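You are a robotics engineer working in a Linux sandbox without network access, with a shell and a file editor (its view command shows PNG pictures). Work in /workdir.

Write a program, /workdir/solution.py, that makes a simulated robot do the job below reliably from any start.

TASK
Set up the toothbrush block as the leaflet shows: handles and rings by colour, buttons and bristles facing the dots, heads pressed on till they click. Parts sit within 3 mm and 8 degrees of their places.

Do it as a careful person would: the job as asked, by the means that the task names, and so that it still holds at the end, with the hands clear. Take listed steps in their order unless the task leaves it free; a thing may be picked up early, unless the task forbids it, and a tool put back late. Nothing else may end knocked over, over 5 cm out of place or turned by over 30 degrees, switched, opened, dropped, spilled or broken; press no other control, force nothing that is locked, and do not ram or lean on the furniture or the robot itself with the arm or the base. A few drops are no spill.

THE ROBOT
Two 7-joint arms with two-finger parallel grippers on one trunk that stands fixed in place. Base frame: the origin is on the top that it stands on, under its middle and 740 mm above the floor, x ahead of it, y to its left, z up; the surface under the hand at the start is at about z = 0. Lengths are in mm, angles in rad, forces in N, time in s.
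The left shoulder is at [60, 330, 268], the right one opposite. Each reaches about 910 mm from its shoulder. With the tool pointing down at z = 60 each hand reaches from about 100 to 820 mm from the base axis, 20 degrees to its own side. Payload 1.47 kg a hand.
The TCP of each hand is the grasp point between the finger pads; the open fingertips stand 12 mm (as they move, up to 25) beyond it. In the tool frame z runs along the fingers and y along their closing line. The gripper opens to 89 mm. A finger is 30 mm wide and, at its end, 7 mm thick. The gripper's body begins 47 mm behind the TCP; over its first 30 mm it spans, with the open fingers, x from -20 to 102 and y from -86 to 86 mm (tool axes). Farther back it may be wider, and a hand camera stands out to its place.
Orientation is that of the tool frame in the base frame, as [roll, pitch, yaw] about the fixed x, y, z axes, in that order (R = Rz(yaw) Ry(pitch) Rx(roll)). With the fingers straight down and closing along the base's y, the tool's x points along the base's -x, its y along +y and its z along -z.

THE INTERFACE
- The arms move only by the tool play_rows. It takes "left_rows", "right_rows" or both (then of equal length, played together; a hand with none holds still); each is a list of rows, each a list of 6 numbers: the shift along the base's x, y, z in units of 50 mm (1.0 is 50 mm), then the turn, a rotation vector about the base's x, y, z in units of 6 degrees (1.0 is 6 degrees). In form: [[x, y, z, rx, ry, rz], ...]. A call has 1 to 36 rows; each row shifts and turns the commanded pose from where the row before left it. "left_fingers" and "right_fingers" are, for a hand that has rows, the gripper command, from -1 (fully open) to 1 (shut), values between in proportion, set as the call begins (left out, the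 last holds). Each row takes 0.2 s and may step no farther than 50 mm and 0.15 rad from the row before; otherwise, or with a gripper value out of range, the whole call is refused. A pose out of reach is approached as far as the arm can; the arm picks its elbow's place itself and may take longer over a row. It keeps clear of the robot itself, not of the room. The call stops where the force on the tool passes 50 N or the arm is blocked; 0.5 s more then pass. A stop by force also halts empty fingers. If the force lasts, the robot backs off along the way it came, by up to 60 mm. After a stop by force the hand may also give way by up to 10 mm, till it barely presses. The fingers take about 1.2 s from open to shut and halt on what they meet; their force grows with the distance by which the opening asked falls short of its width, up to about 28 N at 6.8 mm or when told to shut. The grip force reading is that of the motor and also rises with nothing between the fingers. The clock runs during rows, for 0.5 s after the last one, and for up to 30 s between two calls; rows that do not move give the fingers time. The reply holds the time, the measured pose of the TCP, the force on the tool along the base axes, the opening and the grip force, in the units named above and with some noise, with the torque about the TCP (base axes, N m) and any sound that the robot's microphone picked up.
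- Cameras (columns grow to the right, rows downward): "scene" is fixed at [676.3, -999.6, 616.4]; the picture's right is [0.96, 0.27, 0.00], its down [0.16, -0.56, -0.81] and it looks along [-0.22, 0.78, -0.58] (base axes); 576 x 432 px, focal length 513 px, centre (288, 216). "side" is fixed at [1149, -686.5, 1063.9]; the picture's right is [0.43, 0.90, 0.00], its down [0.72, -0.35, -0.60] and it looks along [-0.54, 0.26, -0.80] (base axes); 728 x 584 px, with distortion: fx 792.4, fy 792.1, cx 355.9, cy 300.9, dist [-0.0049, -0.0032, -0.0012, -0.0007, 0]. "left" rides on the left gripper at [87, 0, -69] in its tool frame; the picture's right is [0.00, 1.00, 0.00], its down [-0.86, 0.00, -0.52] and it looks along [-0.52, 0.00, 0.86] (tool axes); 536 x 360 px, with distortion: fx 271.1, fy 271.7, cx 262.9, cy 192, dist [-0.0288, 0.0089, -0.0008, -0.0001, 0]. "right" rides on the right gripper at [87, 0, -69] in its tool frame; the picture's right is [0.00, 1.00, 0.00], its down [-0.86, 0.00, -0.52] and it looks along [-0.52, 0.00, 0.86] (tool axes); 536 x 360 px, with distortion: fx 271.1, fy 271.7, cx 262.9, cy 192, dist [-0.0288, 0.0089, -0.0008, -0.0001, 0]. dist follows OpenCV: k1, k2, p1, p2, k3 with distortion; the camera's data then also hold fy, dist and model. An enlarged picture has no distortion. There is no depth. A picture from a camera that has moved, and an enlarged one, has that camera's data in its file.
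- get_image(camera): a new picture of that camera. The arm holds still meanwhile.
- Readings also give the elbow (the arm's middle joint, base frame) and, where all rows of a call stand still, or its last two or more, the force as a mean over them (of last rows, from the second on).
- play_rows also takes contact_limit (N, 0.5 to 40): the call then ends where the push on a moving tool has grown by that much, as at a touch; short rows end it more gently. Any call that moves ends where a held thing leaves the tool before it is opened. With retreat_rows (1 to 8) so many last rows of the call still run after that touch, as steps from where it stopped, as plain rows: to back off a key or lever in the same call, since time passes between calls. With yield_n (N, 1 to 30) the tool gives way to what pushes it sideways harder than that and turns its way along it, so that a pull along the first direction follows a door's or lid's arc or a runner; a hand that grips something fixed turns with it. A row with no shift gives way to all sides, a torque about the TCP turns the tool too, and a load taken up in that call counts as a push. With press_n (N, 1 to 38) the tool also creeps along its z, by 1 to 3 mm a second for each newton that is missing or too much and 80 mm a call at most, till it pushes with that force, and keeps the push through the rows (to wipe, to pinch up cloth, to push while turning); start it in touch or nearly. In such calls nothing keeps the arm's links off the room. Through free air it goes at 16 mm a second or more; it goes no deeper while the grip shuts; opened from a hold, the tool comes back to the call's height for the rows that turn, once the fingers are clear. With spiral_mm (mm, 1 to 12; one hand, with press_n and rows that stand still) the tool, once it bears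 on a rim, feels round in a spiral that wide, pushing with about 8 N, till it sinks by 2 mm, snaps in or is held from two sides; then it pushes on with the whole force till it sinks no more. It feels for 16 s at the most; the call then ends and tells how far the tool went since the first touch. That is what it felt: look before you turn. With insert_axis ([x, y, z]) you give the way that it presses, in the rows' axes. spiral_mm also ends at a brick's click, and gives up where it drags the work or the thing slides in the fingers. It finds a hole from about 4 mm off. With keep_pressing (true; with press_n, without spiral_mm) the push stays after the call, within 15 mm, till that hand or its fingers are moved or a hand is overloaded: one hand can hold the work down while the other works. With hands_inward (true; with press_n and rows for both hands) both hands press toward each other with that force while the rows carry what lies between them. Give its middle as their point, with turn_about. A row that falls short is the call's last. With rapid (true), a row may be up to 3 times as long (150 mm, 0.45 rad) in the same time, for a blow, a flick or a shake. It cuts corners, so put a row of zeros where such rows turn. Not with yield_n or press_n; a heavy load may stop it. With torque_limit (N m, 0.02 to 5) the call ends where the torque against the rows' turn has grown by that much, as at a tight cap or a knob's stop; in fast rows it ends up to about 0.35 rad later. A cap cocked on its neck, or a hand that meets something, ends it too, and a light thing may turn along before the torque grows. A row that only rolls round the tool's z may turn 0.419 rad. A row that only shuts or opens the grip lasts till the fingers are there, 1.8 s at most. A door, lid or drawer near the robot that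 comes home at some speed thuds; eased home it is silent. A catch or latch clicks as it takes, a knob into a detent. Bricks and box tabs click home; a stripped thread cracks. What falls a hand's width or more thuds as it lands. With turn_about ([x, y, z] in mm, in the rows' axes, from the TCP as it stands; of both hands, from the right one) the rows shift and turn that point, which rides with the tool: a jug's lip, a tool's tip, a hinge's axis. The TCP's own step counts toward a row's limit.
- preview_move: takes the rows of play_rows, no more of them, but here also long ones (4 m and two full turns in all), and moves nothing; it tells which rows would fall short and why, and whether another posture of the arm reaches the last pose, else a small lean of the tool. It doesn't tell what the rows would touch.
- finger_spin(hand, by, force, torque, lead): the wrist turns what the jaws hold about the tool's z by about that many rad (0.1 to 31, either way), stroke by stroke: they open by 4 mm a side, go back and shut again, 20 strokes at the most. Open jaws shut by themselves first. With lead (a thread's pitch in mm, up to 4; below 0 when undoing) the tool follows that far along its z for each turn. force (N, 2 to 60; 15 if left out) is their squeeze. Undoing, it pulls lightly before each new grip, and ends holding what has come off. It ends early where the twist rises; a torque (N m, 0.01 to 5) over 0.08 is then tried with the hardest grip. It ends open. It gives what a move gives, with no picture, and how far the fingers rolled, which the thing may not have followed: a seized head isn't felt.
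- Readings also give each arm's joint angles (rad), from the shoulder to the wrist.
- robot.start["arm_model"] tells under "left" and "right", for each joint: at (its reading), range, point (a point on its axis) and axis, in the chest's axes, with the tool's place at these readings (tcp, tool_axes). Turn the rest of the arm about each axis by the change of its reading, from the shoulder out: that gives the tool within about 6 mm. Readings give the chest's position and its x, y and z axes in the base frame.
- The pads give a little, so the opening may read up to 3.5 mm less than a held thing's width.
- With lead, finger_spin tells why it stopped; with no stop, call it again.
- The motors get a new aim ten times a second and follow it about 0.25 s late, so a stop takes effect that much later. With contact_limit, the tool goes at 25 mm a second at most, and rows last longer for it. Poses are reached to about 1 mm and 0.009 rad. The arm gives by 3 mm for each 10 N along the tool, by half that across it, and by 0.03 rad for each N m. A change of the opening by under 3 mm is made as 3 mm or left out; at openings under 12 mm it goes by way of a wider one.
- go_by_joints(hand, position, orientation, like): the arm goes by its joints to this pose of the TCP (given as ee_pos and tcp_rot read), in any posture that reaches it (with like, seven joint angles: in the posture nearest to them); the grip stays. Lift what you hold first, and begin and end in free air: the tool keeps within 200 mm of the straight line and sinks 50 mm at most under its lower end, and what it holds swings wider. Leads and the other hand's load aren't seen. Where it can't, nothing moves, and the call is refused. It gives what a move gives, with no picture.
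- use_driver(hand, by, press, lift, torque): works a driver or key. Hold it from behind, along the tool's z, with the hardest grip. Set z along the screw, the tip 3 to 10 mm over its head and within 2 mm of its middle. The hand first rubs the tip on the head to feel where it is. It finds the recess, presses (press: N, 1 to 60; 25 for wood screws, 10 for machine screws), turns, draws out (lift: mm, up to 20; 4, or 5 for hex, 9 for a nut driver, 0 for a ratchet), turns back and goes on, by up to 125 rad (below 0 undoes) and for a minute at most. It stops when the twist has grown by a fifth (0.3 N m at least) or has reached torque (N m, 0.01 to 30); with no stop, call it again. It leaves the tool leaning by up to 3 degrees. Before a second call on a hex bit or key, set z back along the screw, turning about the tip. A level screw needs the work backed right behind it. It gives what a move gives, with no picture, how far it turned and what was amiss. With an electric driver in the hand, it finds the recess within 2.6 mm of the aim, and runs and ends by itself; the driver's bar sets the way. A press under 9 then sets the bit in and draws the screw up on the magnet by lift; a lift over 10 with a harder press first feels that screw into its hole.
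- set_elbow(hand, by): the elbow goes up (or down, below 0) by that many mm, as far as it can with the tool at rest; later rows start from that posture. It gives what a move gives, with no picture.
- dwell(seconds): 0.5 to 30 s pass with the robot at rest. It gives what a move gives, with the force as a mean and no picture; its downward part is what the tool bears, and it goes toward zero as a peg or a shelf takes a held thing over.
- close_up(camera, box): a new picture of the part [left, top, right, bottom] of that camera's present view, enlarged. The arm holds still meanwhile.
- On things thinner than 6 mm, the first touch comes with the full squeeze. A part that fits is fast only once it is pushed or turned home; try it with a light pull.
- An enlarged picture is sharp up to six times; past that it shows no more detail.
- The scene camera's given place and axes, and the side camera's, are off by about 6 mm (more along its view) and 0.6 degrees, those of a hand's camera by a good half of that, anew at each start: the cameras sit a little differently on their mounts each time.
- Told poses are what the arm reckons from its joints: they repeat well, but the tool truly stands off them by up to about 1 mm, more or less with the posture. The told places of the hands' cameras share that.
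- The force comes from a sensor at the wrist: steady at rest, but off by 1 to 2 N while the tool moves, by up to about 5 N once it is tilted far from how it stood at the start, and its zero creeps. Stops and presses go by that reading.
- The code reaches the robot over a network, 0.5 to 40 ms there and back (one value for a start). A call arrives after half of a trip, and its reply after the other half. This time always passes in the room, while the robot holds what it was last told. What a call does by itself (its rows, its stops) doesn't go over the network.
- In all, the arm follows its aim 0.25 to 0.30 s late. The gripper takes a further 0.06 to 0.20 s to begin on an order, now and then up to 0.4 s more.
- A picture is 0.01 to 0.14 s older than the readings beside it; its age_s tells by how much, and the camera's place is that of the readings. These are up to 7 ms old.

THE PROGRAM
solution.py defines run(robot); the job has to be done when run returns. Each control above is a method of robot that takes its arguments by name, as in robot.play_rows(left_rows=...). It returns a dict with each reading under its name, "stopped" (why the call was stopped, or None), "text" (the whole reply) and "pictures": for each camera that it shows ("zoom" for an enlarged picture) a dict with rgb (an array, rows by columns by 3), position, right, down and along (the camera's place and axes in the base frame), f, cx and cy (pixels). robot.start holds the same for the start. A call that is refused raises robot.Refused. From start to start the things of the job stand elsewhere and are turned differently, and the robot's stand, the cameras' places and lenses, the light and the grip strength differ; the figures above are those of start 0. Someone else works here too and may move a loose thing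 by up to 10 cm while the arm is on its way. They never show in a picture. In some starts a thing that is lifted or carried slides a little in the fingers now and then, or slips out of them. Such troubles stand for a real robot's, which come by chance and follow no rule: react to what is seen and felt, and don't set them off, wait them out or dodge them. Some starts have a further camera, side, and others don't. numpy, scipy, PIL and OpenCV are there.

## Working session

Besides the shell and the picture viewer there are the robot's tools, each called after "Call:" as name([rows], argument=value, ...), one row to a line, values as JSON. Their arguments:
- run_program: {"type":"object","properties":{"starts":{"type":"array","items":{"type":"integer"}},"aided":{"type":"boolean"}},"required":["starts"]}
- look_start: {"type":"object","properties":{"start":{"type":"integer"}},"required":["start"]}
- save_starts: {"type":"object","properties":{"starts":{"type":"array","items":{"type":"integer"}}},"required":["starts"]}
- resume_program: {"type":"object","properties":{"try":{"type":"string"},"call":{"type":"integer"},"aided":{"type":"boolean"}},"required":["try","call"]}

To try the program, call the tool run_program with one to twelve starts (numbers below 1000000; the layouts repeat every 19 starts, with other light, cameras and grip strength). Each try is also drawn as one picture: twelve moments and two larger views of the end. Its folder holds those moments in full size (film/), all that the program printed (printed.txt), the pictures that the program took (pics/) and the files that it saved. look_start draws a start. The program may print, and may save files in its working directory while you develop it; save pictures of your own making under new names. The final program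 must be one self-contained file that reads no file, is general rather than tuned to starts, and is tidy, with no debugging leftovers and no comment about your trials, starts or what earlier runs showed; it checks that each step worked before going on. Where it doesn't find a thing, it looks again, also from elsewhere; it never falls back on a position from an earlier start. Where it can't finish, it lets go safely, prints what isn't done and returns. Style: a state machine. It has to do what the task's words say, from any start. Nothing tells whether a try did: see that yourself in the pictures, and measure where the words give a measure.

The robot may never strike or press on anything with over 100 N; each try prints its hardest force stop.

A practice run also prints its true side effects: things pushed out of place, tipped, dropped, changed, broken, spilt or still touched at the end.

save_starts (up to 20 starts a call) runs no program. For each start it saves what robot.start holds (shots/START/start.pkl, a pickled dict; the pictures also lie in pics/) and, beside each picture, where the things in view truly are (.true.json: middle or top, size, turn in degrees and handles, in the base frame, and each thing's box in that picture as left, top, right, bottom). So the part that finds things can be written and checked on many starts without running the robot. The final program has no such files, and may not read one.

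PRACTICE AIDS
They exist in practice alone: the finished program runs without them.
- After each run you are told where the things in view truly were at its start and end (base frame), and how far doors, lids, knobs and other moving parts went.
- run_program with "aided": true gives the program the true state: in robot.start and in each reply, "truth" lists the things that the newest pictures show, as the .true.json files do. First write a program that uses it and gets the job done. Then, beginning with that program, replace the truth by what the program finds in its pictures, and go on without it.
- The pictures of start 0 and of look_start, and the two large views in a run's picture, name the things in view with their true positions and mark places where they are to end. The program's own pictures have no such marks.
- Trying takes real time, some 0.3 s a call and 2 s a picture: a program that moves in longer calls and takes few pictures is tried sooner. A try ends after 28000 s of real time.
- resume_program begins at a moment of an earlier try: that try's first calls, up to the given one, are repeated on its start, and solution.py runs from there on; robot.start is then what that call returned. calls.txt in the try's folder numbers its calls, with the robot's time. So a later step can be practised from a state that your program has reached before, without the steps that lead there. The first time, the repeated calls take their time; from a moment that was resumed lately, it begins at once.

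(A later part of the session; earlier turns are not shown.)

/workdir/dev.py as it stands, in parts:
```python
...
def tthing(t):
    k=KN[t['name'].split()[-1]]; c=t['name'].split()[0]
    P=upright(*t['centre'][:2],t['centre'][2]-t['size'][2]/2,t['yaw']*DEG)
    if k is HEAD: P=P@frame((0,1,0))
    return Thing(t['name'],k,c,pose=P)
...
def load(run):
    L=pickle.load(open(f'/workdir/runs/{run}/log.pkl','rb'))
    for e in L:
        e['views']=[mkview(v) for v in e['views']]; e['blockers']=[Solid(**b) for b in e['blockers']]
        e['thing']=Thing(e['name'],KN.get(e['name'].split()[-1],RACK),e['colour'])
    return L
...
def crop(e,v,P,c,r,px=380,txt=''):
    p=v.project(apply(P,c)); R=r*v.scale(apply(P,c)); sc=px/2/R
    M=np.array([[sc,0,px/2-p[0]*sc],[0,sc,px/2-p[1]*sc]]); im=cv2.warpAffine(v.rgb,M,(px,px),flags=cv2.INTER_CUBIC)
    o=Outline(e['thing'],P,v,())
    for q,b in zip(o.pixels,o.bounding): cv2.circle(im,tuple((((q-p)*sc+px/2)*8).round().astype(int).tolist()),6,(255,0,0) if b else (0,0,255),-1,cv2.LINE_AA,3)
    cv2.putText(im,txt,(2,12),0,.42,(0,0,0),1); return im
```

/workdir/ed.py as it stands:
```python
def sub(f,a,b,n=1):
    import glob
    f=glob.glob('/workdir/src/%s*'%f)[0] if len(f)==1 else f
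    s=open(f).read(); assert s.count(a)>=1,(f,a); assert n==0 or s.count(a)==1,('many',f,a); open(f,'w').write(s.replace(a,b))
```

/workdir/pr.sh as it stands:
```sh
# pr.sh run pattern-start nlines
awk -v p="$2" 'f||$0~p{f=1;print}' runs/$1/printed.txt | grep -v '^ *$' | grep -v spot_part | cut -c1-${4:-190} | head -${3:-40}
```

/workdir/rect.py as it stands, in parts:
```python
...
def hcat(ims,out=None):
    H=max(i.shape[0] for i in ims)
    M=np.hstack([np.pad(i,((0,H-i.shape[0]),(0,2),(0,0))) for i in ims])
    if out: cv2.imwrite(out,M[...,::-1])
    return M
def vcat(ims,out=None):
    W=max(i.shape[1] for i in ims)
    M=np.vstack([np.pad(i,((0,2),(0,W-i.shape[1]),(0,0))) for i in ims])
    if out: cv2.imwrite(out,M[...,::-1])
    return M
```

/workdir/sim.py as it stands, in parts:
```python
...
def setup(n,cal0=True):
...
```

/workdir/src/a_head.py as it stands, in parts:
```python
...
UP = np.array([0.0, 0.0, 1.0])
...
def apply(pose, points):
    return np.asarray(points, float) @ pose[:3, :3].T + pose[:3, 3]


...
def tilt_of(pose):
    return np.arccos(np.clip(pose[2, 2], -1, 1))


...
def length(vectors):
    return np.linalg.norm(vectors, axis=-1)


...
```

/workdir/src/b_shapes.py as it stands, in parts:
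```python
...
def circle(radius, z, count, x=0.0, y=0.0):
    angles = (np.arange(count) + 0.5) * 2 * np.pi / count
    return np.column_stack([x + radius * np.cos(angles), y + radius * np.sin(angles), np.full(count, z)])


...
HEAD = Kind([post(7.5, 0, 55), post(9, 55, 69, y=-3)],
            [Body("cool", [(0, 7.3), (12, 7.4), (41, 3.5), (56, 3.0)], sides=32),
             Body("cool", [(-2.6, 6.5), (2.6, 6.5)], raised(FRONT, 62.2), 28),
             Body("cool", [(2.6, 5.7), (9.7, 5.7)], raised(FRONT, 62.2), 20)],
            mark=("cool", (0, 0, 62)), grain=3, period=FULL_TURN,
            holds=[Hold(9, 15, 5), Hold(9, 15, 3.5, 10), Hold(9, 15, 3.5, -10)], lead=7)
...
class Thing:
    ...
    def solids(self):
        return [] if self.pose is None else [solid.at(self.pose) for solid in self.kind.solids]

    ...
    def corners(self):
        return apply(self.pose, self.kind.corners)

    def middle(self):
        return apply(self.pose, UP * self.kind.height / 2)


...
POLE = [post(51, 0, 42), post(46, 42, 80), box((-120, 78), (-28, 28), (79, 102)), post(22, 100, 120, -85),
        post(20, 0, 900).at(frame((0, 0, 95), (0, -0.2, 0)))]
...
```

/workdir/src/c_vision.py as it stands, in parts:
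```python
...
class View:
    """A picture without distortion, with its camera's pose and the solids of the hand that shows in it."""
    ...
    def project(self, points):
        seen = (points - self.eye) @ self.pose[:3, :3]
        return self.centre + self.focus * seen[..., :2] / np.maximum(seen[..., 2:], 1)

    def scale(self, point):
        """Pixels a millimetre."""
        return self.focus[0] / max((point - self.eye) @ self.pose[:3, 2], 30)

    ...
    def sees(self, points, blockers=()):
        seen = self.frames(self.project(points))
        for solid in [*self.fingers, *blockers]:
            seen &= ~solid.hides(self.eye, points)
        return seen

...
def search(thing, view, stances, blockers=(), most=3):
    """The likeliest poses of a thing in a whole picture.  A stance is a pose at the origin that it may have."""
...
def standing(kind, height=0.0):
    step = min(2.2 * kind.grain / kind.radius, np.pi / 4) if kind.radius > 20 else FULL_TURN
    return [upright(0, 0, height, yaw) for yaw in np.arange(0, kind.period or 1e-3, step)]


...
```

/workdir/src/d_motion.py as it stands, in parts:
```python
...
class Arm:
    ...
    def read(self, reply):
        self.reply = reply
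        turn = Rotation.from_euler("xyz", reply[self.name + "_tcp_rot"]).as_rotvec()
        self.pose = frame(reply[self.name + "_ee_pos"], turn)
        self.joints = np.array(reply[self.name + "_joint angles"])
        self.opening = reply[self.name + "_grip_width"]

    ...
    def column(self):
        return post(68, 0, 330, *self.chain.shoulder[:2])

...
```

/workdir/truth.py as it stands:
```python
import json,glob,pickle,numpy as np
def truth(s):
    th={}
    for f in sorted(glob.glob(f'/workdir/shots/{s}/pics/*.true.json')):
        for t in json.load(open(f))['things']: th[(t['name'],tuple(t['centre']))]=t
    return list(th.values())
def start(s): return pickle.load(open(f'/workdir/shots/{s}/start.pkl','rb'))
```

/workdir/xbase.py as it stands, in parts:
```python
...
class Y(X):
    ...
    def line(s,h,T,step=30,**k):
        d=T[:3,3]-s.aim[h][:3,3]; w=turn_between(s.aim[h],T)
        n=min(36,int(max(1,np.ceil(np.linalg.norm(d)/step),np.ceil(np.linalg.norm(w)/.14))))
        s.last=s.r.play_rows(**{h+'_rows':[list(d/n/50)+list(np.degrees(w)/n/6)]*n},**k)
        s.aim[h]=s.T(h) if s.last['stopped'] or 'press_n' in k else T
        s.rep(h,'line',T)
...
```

```bash
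cd /workdir && cat > dg.py <<'E'
import sys,re,glob
for r in sorted(sum((glob.glob('runs/'+a) for a in sys.argv[1:] if a[0]!='-'),[])):
    print('==',r); out=[]; last=None; sets=0
    for l in open(r+'/printed.txt'):
        l=l.rstrip().replace("brush's ",'')
        m=re.search(r'\] #\d+ (\w+) (.*?) (\d) p(\S+) s(\S+) sh(\S+) d (\S+) (\S+) (\S+) (err (\S+) (\S+) (\S+) y(\S+))?',l)
        if m:
            if m[1]=='spot_part' or '-f' not in sys.argv: continue
            bad=float(m[4])+float(m[5])<1.0 or (m[10] and (m[1]!='measure' or m[3]!='1') and max(abs(float(m[i])) for i in(11,12,13))>1.5) or (m[1] in('see_load','touch_up') and max(abs(float(m[i])) for i in(7,8,9))>2)
            if bad: out.append('\n  '+l.strip()+'\n')
        elif l.startswith('MAKE_PLAN'): w=l.split(); out.append('| '+''.join(x[:2] for x in w[1:-2])+w[-2])
        elif l.startswith('  plan'): w=l.split(); out.append(w[1][0].upper()+w[2]+'/'+re.search(r'lean (\S+)',l)[1]+('RELAY' if 'RELAY' in l else ''))
        elif l.startswith('  seat'): out.append(re.sub(r' +',' ',l[7:]).replace('State.LOCATE','').replace('State.',''))
        elif 'heard' in l: out.append(re.search(r"'heard': '(.*?)'",l)[1]+(re.search(r"press_n': (\d+)",l) or ' @')[1])
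        elif re.match(r'[A-Z]+:|Not done|The block|Traceback|\w+Error|  File',l):
            sets+=1
            if sets<8 or not l.split()[0].isupper(): out.append('\n  !'+l[:170]+'\n')
        if sets>=8 and out and not out[-1].startswith('\n  !'): out.pop()
    print(re.sub(r'\n *\n','\n',' '.join(out)).rstrip())
E
python3 dg.py '014_*' -f | cut -c1-900
```

```text
== runs/014_start0
| teha#72 R0.8/0 [-0.4 0.6 0. ] y0.5  | piha#113 R2.1/12 [ 0.3 -0.2 0. ] y-0.3  | teri#154 R1.4/0 [-0. 0.3 -0.1] y109.8  | piri#192 R1.2/0 thud@ 
  !PICK: the right hand did not get to its goal (stopped in row 7 (right hand): the held thing left the tool; the commanded pose is now the measured one)
 | piri#221 R1.2/0 [0.3 1.1 0.1] y80.1  | tehe#253 R2.2/0 [ 0.6 0.5 13.7] y-0.1 PRESS snap27 [0.6 1.2 0.2] y0.2  | pihe#320 R2.2/0 [ 2.1 0.3 14.3] y-4.5 PRESS snap27 [1.1 0.2 0.4] y-1.9  | teco#393 R1.6/12 [-0.5 0.6 1.3] y51.0  | pico#431 R0.8/0 [0.9 0.6 1.1] y33.0  | tu#472 R2.3/12 
  [136] #489 see_load tube 2 p0.55 s0.42 sh0.96 d -0.1 -0.4 0.9 err -0.3 -0.5 1.3 y-0.0 t0.2/0
  [138] #492 see_load tube 2 p0.53 s0.44 sh0.96 d 0.2 -0.1 0.6 err -0.8 0.1 1.1 y0.0 t0.4/0
 [ 0.4 -0.4 0. ] y0.4  | be#511 R0.9/0 [-0.2 0.4 0. ] y11.2  
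  !The block is set up.
== runs/014_start7
| teha#51 L0.9/0 [-0.2 -0.5 0. ] y2.7  | piha#90 L0.8/0 
  [35] #105 see_load pink handle 2 p0.88 s0.90 sh0.83 d 0.8 0.3 -2.3 err 0.1 0.2 0.1 y3.0 t0.4/0
 [0.2 0.1 0. ] y-3.3  | teri#127 L3.3/0 [-0.5 0.2 0.3] y170.2  
  [52] #166 measure pink ring 2 p0.89 s0.70 sh1.00 d 0.5 1.8 10.3 err -1.2 1.1 2.4 y-0.0 t71.0/55
 | piri#166 L8.2/36RELAY 
  [53] #172 touch_up pink ring 1 p0.81 s0.53 sh1.00 d -0.2 0.4 0.0 err -1.3 1.5 2.4 y-0.0 t71.0/55
  [54] #174 touch_up pink ring 1 p0.78 s0.68 sh1.00 d 0.8 0.8 0.0 err -0.5 2.3 2.4 y-0.0 t71.0/55
  [55] #189 see_load pink ring 1 p0.52 s0.62 sh0.88 d 0.2 0.3 -0.6 err 0.6 -0.8 2.9 y-0.0 t20.1/3
 | piri#199 L1.7/3 
  [68] #236 see_load pink ring 1 p0.69 s0.58 sh0.93 d 0.3 -0.3 0.0 err 0.3 0.4 1.6 y-0.0 t0.2/12
 [0.1 0.7 0.1] y-159.5  | tehe#278 L2.9/12 [ 0.1 1.1 13.2] y0.7 PRESS snap27 [-0.4 1.1 0.3] y0.6  | pihe#343 L3.0/12 [-0.9 -0.1 10.6] y0.4 PRESS snap20 
  [102] #401 measure pink head 1 p0.57 s0.41 sh1.00 d 0.1 1.9 0.0 err 0.0 1.4 -0.2 y124.0 t1.2/0
 [-0.4 -1.4 0.6] y122.2  | teco#409 L0.8/0 [0.1 0.4 0.7] y-120.7  | pico#444 L2.4/24 
  [119] #463 see_load pink head 2 p0.60 s0.23 sh0.83 d -0.2 2.1 0.0 err -0.5 2.6 0.5 y121.8 t0.0/0
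  !PLACE: the pink head is not where it was expected
  !SURVEY: not found: pink head
  !SURVEY: not found: pink head
  !SURVEY: not found: pink head
  !SURVEY: not found: pink head
  !SURVEY: not found: pink head
  !SURVEY: not found: pink head
  !Not done: pink head, pink cover, tube, beaker
== runs/014_start9

  !SURVEY: not found: pink head
 | teha#196 L0.9/0 [-0.9 0.6 0. ] y0.8  | piha#235 L0.9/0 [-0.2 -0.4 0. ] y1.5  | teri#286 R3.8/24 
  !PICK: it found no way there; nothing moved
 | teri#295 R3.8/24 
  !PICK: it found no way there; nothing moved
 | teri#304 R3.8/24 
  !PICK: it found no way there; nothing moved
 | teri#313 R3.8/24 
  !PICK: it found no way there; nothing moved
 | teri#322 R3.8/24 
  !PICK: it found no way there; nothing moved
 | teri#331 R3.8/24 
  !PICK: it found no way there; nothing moved
  !Not done: teal ring, pink ring, teal head, pink head, teal cover, pink cover, tube, beaker
```

View /workdir/runs/014_start0/film.png

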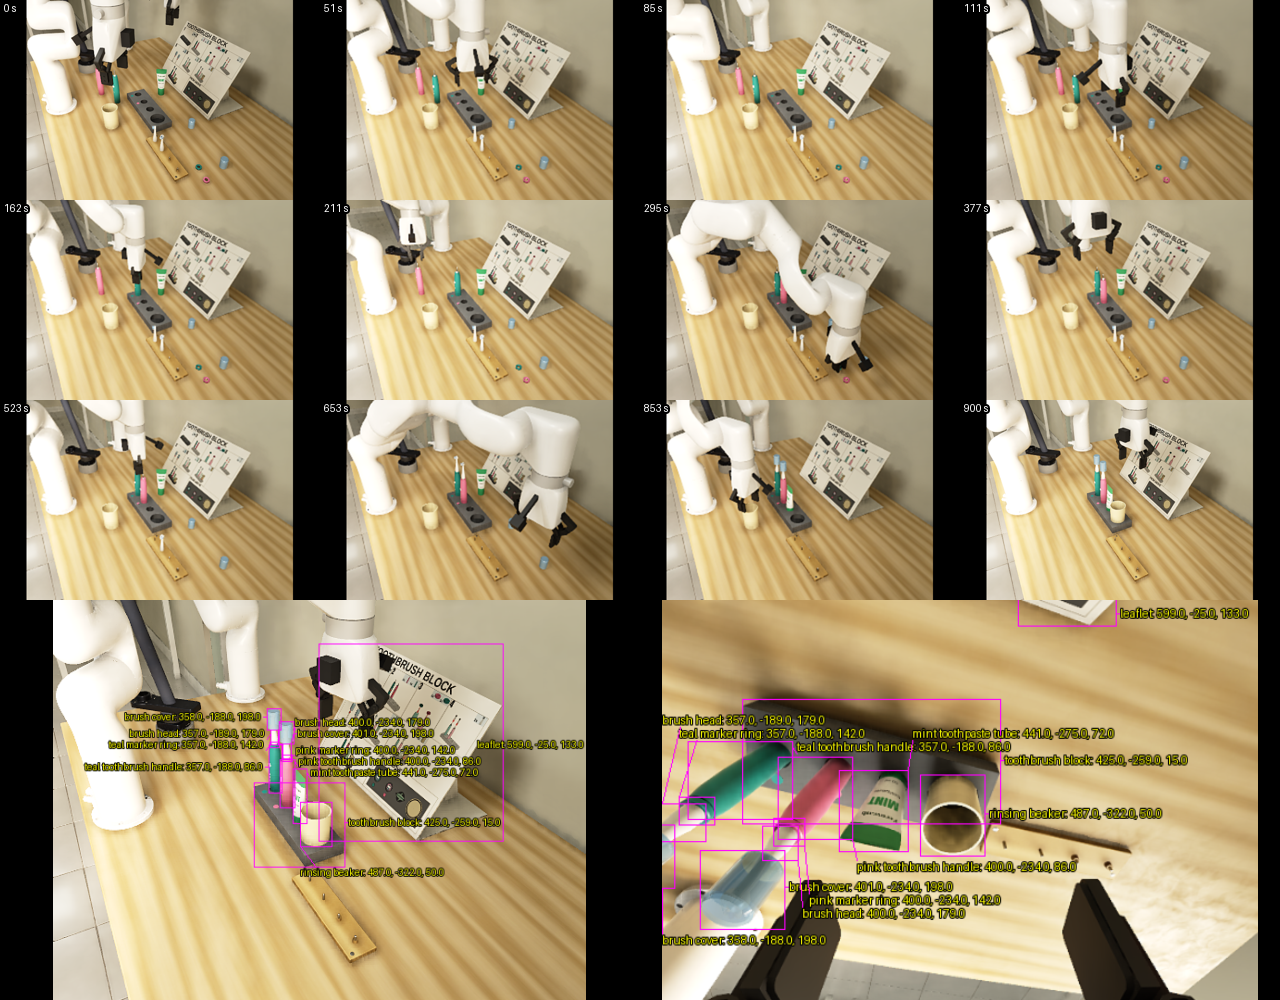

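```bash
cd /workdir && sh pr.sh 014_start0 "MAKE_PLAN pink ring" 10; sh pr.sh 014_start9 "MAKE_PLAN teal ring" 4; grep -n "spot_part.*head" runs/014_start9/printed.txt | awk '$14<20 && $14>-20 && $15<20 && $15>-20' | cut -c1-130 | head -3;  grep "spot_part.*head" runs/014_start9/printed.txt | grep -E "err -?[0-9]\.[0-9] -?[0-9]\.[0-9] " | cut -c1-130; grep -E "measure.*handle" runs/014_start7/printed.txt | cut -c1-110
cat > t12.py <<'E'
from dev import *
L=load('014_start0')
ims=[v.rgb for e in L if e['name']=='tube' and e['by']=='measure' and len(e['views'])==2 for v in e['views']]
M=load('014_start7'); e=[e for e in M if e['name']=='pink handle' and e['by']=='measure' and e['pose'][2,3]<3][-1]
ims+=[crop(e,v,e['out'],(0,0,90),25,360) for v in e['views']]
vcat([hcat(ims[:3]),hcat(ims[3:])],'pics/m.png')
E
python3 t12.py
```

```text
MAKE_PLAN pink ring #192 340s
  plan right 1.2 (3, 20, 1.7, 0, None) lean 0 [-0.3  0.8  0.   0.9 -0.   1.4  0. ] [ 0.3 -0.4  0.   2.4 -0.   1.1  0. ] 
PICK pink ring #192 340s
  [73] #195 touch_up pink ring 1 p1.00 s0.84 sh1.00 d 0.2 -0.3 0.0 err 0.3 -0.2 0.0 y-0.0 t0.0/0
  [74] #197 touch_up pink ring 1 p1.00 s0.95 sh1.00 d -0.4 -0.3 0.0 err -0.0 -0.5 0.0 y-0.0 t0.0/0
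    #206 pick  [703.6, -530.3, 26.8] F [0.3, 0.3, -0.3] w 19.2  
    #208 move  [703.7, -530.1, 183.6] F [0.2, 0.1, 0.1] w 0.0 stopped in row 7 (right hand): the held thing left the tool {'heard': 'thud'}
PICK: the right hand did not get to its goal (stopped in row 7 (right hand): the held thing left the tool; the commanded pose is now the measured one)
RECOVER pink ring #208 355s
    #209 recover  [703.8, -530.1, 183.5] F [0.4, 0.2, -0.2] w 0.0  
MAKE_PLAN teal ring #286 765s
  plan right 3.8 (4.3, 20, 1.7, 10, None) lean 24 [ 1.5 -0.1  0.   2.3 -0.3  0.5 -2.6] [ 1.1  0.7  0.   1.1 -0.   1.8 -0. ] 
PICK teal ring #286 766s
PICK: it found no way there; nothing moved
  [90] #148 spot_part teal head 1 p0.85 s0.68 sh1.00 d 1.3 -1.4 0.0 err -2.9 0.5 0.3 y-5.9 t0.0/0
  [93] #151 spot_part pink head 1 p0.76 s0.59 sh0.61 d 3.8 -0.7 -0.0 err -2.2 0.4 0.3 y7.2 t0.0/0
  [110] #186 spot_part pink head 1 p0.76 s0.82 sh1.00 d 3.2 -2.8 -0.0 err 0.2 1.3 0.3 y1.6 t0.0/0
  [18] #47 measure teal handle 1 p0.68 s0.78 sh1.00 d -0.6 -0.0 -0.0 err 0.3 0.3 -0.0 y8.8 t0.1/0
  [19] #49 measure teal handle 2 p0.74 s0.79 sh1.00 d 1.0 0.4 0.4 err 0.9 0.5 0.4 y0.8 t0.2/0
  [20] #51 measure teal handle 3 p0.77 s0.79 sh1.00 d -0.0 0.1 0.0 err 0.9 0.5 0.4 y-0.2 t0.2/0
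  [27] #80 measure teal handle 1 p0.78 s0.86 sh0.86 d -0.9 0.3 -0.0 err 0.4 0.1 0.5 y0.4 t0.4/0
  [28] #82 measure teal handle 2 p0.82 s0.85 sh0.86 d 0.7 -0.1 -0.4 err 0.5 -0.0 0.1 y2.2 t0.3/0
  [29] #84 measure teal handle 3 p0.84 s0.85 sh0.86 d -0.0 -0.1 0.1 err 0.5 -0.1 0.2 y1.6 t0.3/0
  [30] #86 measure pink handle 1 p0.90 s0.86 sh1.00 d 0.0 0.2 0.0 err 0.8 0.2 0.0 y-1.1 t0.2/0
  [31] #88 measure pink handle 2 p0.86 s0.87 sh1.00 d -0.1 0.1 0.4 err 0.8 0.5 0.5 y-0.4 t0.0/0
  [32] #90 measure pink handle 3 p0.87 s0.86 sh1.00 d 0.2 0.1 -0.0 err 0.9 0.5 0.4 y1.4 t0.1/0
  [39] #120 measure pink handle 1 p0.91 s0.77 sh0.84 d -0.6 0.0 0.0 err 0.5 -0.3 0.1 y67.0 t0.1/0
  [40] #122 measure pink handle 2 p0.87 s0.82 sh0.87 d 0.1 0.2 -0.1 err 0.4 -0.2 0.0 y0.7 t0.1/0
```

View /workdir/pics/m.png

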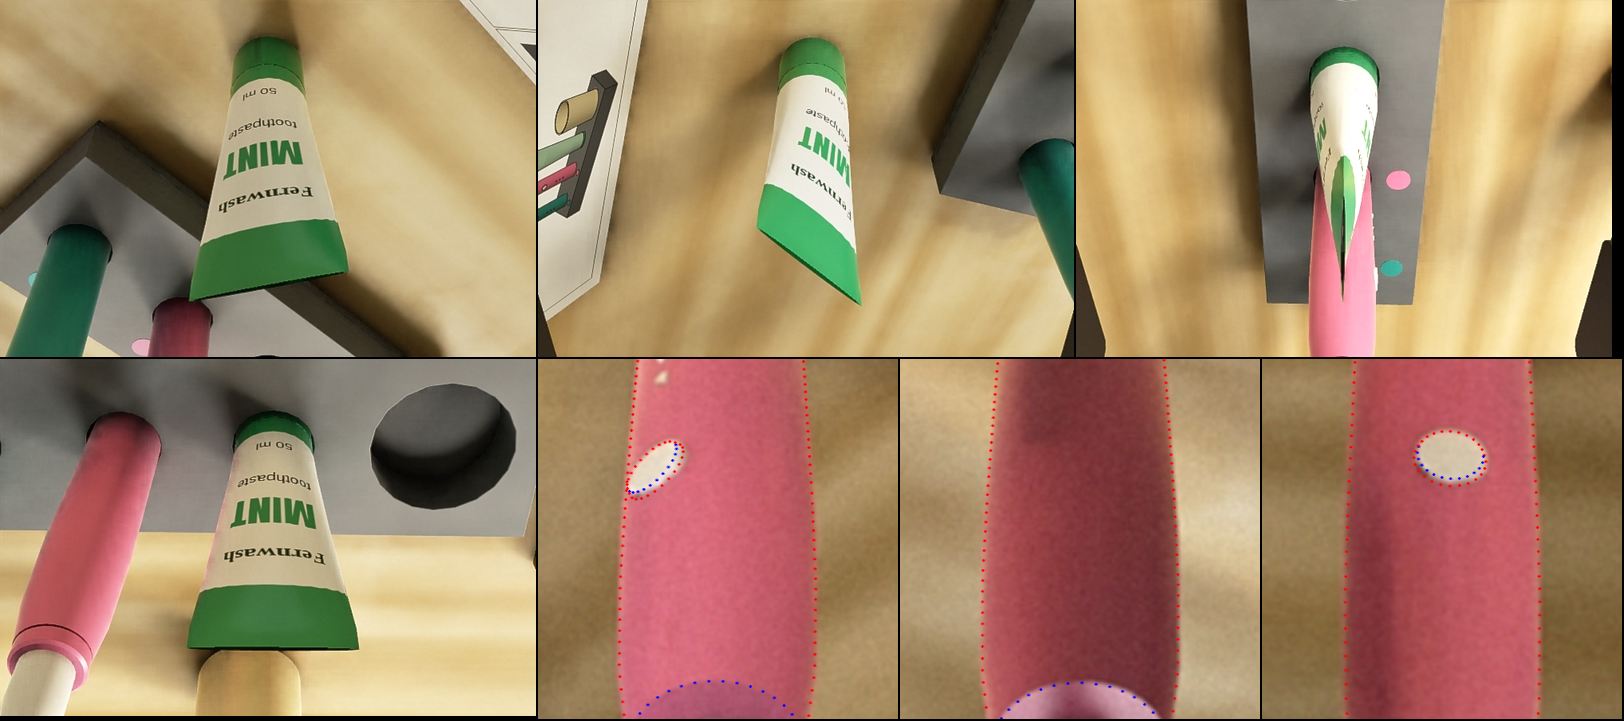

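```bash
cd /workdir && ls runs/014_start9/pics | grep -v zoom | grep png | tr '\n' ' '; cat runs/014_start9/pics/$(ls runs/014_start9/pics | grep -v zoom | grep -v true | grep json | sed -n 6p) | tr -d ' \n' | cut -c1-500
cat >> dev.py <<'E'
def wides(run):
    out=[]
    for f in sorted(glob.glob(f'/workdir/runs/{run}/pics/*.png')):
        if f.endswith(('left.png','right.png')):
            d=json.load(open(f[:-4]+'.json')); d['rgb']=cv2.imread(f)[...,::-1]; v=View(d,opening=89); v.file=f; out.append(v)
    return out
E
cat > t12.py <<'E'
from dev import *
H=[tthing(t) for t in truth(9) if t['name'].endswith('head')]; ims=[]
for v in wides('014_start9'):
    if all(v.sees(h.corners()).all() for h in H):
        r=search(H[0],v,standing(HEAD,10),POLE,most=8)
        print(v.file[-13:],round(length(v.eye-H[0].middle())),[(round(float(s),2),round(min(length((p-h.pose)[:3,3]) for h in H))) for s,p in r])
        ims.append(crop({'thing':H[0]},v,H[0].pose,(0,0,35),90,300))
vcat([hcat(ims[:5])],'pics/m.png')
E
python3 t12.py
```

```text
000_left.png 000_right.png 000_scene.png 000_side.png 003_scene.png 004_side.png 005_left.png 006_right.png 021_left.png 040_left.png 053_left.png 065_left.png 077_left.png 088_left.png 098_left.png 109_left.png 121_left.png 133_left.png 144_right.png 155_left.png 165_left.png 175_left.png 184_left.png 190_left.png 197_left.png 203_left.png 210_left.png 215_left.png 220_left.png {"position":[884.7,446.2,872.9],"right":[-0.3465,0.938,0.0],"down":[0.7541,0.2786,-0.5947],"along":[-0.5579,-0.2061,-0.8039],"f":598.3,"cx":355.9,"cy":300.9,"fy":598.1,"dist":[-0.0049,-0.0032,-0.0012,-0.0007,0],"model":"radial","age_s":0.04}
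/021_left.png 494 [(0.63, 447), (0.57, 416), (0.53, 565), (0.49, 6), (0.48, 105), (0.44, 182), (0.44, 2), (0.36, 585)]
/040_left.png 516 [(0.61, 458), (0.6, 415), (0.58, 86), (0.56, 34), (0.48, 214), (0.48, 113), (0.45, 280), (0.42, 124)]
/077_left.png 386 [(0.57, 86), (0.5, 11), (0.47, 7), (0.42, 369), (0.41, 287), (0.4, 79), (0.39, 346), (0.39, 193)]
/121_left.png 475 [(0.57, 283), (0.47, 327), (0.43, 11), (0.42, 353), (0.41, 128), (0.39, 125), (0.38, 381), (0.38, 108)]
/165_left.png 407 [(0.63, 96), (0.53, 105), (0.48, 5), (0.41, 238), (0.4, 384), (0.4, 246), (0.39, 68), (0.37, 463)]
/175_left.png 684 [(0.79, 7), (0.76, 7), (0.61, 567), (0.58, 392), (0.53, 591), (0.52, 313), (0.52, 504), (0.52, 248)]
/190_left.png 455 [(0.55, 343), (0.48, 179), (0.47, 71), (0.46, 108), (0.44, 323), (0.42, 3), (0.42, 197), (0.39, 5)]
/215_left.png 377 [(0.59, 87), (0.56, 4), (0.55, 2), (0.51, 109), (0.51, 242), (0.48, 81), (0.46, 311), (0.43, 232)]
/220_left.png 254 [(0.53, 2), (0.51, 88), (0.49, 101), (0.44, 108), (0.42, 253), (0.4, 260), (0.4, 231), (0.39, 187)]
```

View /workdir/pics/m.png

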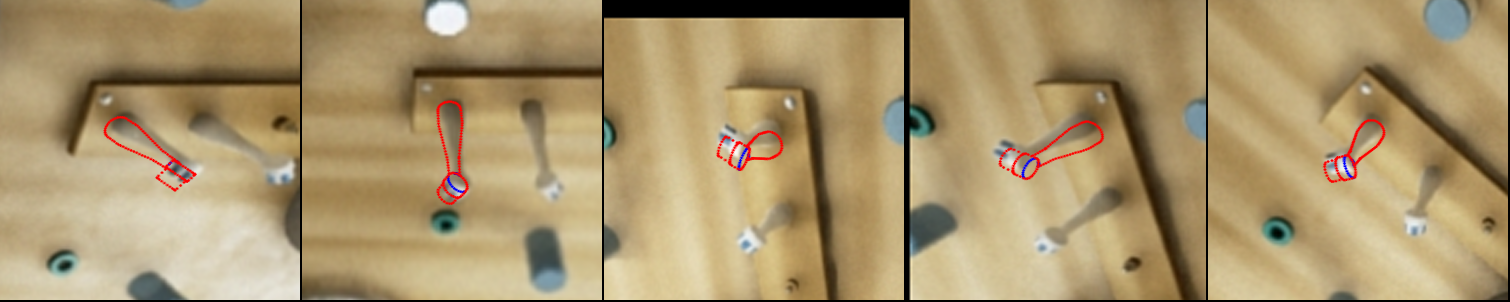

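```bash
cd /workdir && cat > t13.py <<'E'
from sim import *
import dev,collections
R=collections.defaultdict(list); F=collections.defaultdict(list)
runs=['011_start1','011_start10','011_start12','011_start2','011_start23','011_start7','012_start0','013_start3','013_start4','014_start9']
t0=time.time()
for run in runs:
    n=int(run.split('start')[1]); job=setup(n,False); bl=POLE+[a.column() for a in job.arms]+job.leaflet.solids()+job.block.solids()
    for v in wides(run)[4:(8 if n!=9 else 20)]:
        for i in (0,1,2,3,4,6,8,9):
            th=job.parts[i]; same=[p for p in job.parts if p.kind is th.kind and (p is th or i in(4,6))]
            oth=[s for p in job.parts if p.kind.radius>th.kind.radius for s in p.solids()]
            vis=[p for p in same if v.sees(p.corners(),bl+oth).all() and length(v.eye-p.middle())<650 and tilt_of(p.pose)<.2]
            r=search(th,v,standing(th.kind,10*(th.kind is HEAD)),bl+oth,most=8); k=th.name.split()[-1]
            hit=lambda P,p: length(v.project(apply(P,UP*th.kind.height/2))-v.project(p.middle()))/v.scale(p.middle())<16
            fal=[s for s,P in r if not any(hit(P,p) for p in same)]; F[k].append(fal)
            for p in vis:
                s=max([s for s,P in r if hit(P,p)],default=0); R[k].append((s,sum(f>s for f in fal)))
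for k in R:
    a=np.array(R[k]); th=np.percentile(a[:,0],10)
    print(k,len(a),'true pct0/10/50',np.percentile(a[:,0],[0,10,50]).round(2),'rank',np.bincount(a[:,1].astype(int)),'false/pic over .25 .3 .35 .4',[round(np.mean([sum(x>t for x in f) for f in F[k]]),1).item() for t in(.25,.3,.35,.4)])
print(time.time()-t0)
E
export OMP_NUM_THREADS=1 OPENBLAS_NUM_THREADS=1; python3 t13.py > /tmp/a.txt 2>&1 &
sleep 5; python3 - <<'E'
from ed import sub
sub('c','''                support = line.support(0.8 * kind.grain, shifts) @ line.bounding / max(line.bounding.sum(), 35)
''','''                sides = np.maximum(line.normals @ circle(1, 0, 8)[:, :2].T, 0) ** 2 * line.bounding[:, None]
                support = line.support(0.8 * kind.grain, shifts) @ sides / np.maximum(sides.sum(0), 2)
                support = (support.mean(1) + support.min(1)) / 2
''')
sub('c','''A stance is a pose at the origin that it may have."""''','''A stance is a pose at the origin that it may have.

    An outline counts for more the better it is borne out on all of its sides.
    """''')
E
python3 t13.py > /tmp/b.txt 2>&1; wait; cat /tmp/a.txt /tmp/b.txt
```

```text
ring 33 true pct0/10/50 [0.73 0.77 0.9 ] rank [33] false/pic over .25 .3 .35 .4 [0.4, 0.3, 0.3, 0.2]
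head 37 true pct0/10/50 [0.   0.   0.48] rank [ 7 11  2  2  3  2  1  3  6] false/pic over .25 .3 .35 .4 [7.0, 6.7, 6.0, 5.0]
cover 32 true pct0/10/50 [0.6  0.8  0.95] rank [31  1] false/pic over .25 .3 .35 .4 [3.8, 3.4, 2.8, 2.2]
beaker 15 true pct0/10/50 [0.   0.35 0.54] rank [13  1  0  0  0  0  0  0  1] false/pic over .25 .3 .35 .4 [4.8, 2.4, 0.9, 0.2]
handle 23 true pct0/10/50 [0.51 0.57 0.69] rank [23] false/pic over .25 .3 .35 .4 [0.4, 0.2, 0.1, 0.0]
tube 10 true pct0/10/50 [0.   0.5  0.77] rank [7 2 0 0 0 0 1] false/pic over .25 .3 .35 .4 [2.3, 1.6, 1.2, 0.6]
58.301902055740356
ring 33 true pct0/10/50 [0.7  0.79 0.96] rank [33] false/pic over .25 .3 .35 .4 [0.3, 0.2, 0.1, 0.0]
head 37 true pct0/10/50 [0.   0.31 0.45] rank [19  6  2  3  2  0  1  3  1] false/pic over .25 .3 .35 .4 [5.6, 4.2, 2.8, 1.2]
cover 32 true pct0/10/50 [0.54 0.72 0.91] rank [31  1] false/pic over .25 .3 .35 .4 [2.1, 1.6, 1.1, 0.4]
beaker 15 true pct0/10/50 [0.   0.24 0.47] rank [12  1  2] false/pic over .25 .3 .35 .4 [0.8, 0.3, 0.1, 0.0]
handle 23 true pct0/10/50 [0.35 0.44 0.57] rank [23] false/pic over .25 .3 .35 .4 [0.1, 0.0, 0.0, 0.0]
tube 10 true pct0/10/50 [0.   0.42 0.65] rank [8 1 0 0 0 1] false/pic over .25 .3 .35 .4 [1.0, 0.6, 0.4, 0.3]
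61.833046674728394
```

```bash
cd /workdir && python3 - <<'E'
s=open('t13.py').read()
s=s.replace('for i in (0,1,2,3,4,6,8,9):','for i in (4,):').replace("            for p in vis:\n","""            for s_,P in r[:3]:
                if s_>.38 and not any(hit(P,p) for p in same): IM.append(crop({'thing':th},v,P,(0,0,35),60,130,'%.2f'%s_))
            for p in vis:
                if max([s for s,P in r if hit(P,p)],default=0)<.36: IT.append(crop({'thing':th},v,p.pose,(0,0,35),60,130,'true'))
""").replace('t0=time.time()','t0=time.time();IM=[];IT=[]')
s+="IM=IM[::2][:24];vcat([hcat(IM[:12]),hcat(IM[12:]),hcat(IT[:12])],'pics/m.png')"
open('t14.py','w').write(s)
E
python3 t14.py
```

```text
head 37 true pct0/10/50 [0.   0.31 0.45] rank [19  6  2  3  2  0  1  3  1] false/pic over .25 .3 .35 .4 [5.6, 4.2, 2.8, 1.2]
29.579792737960815
```

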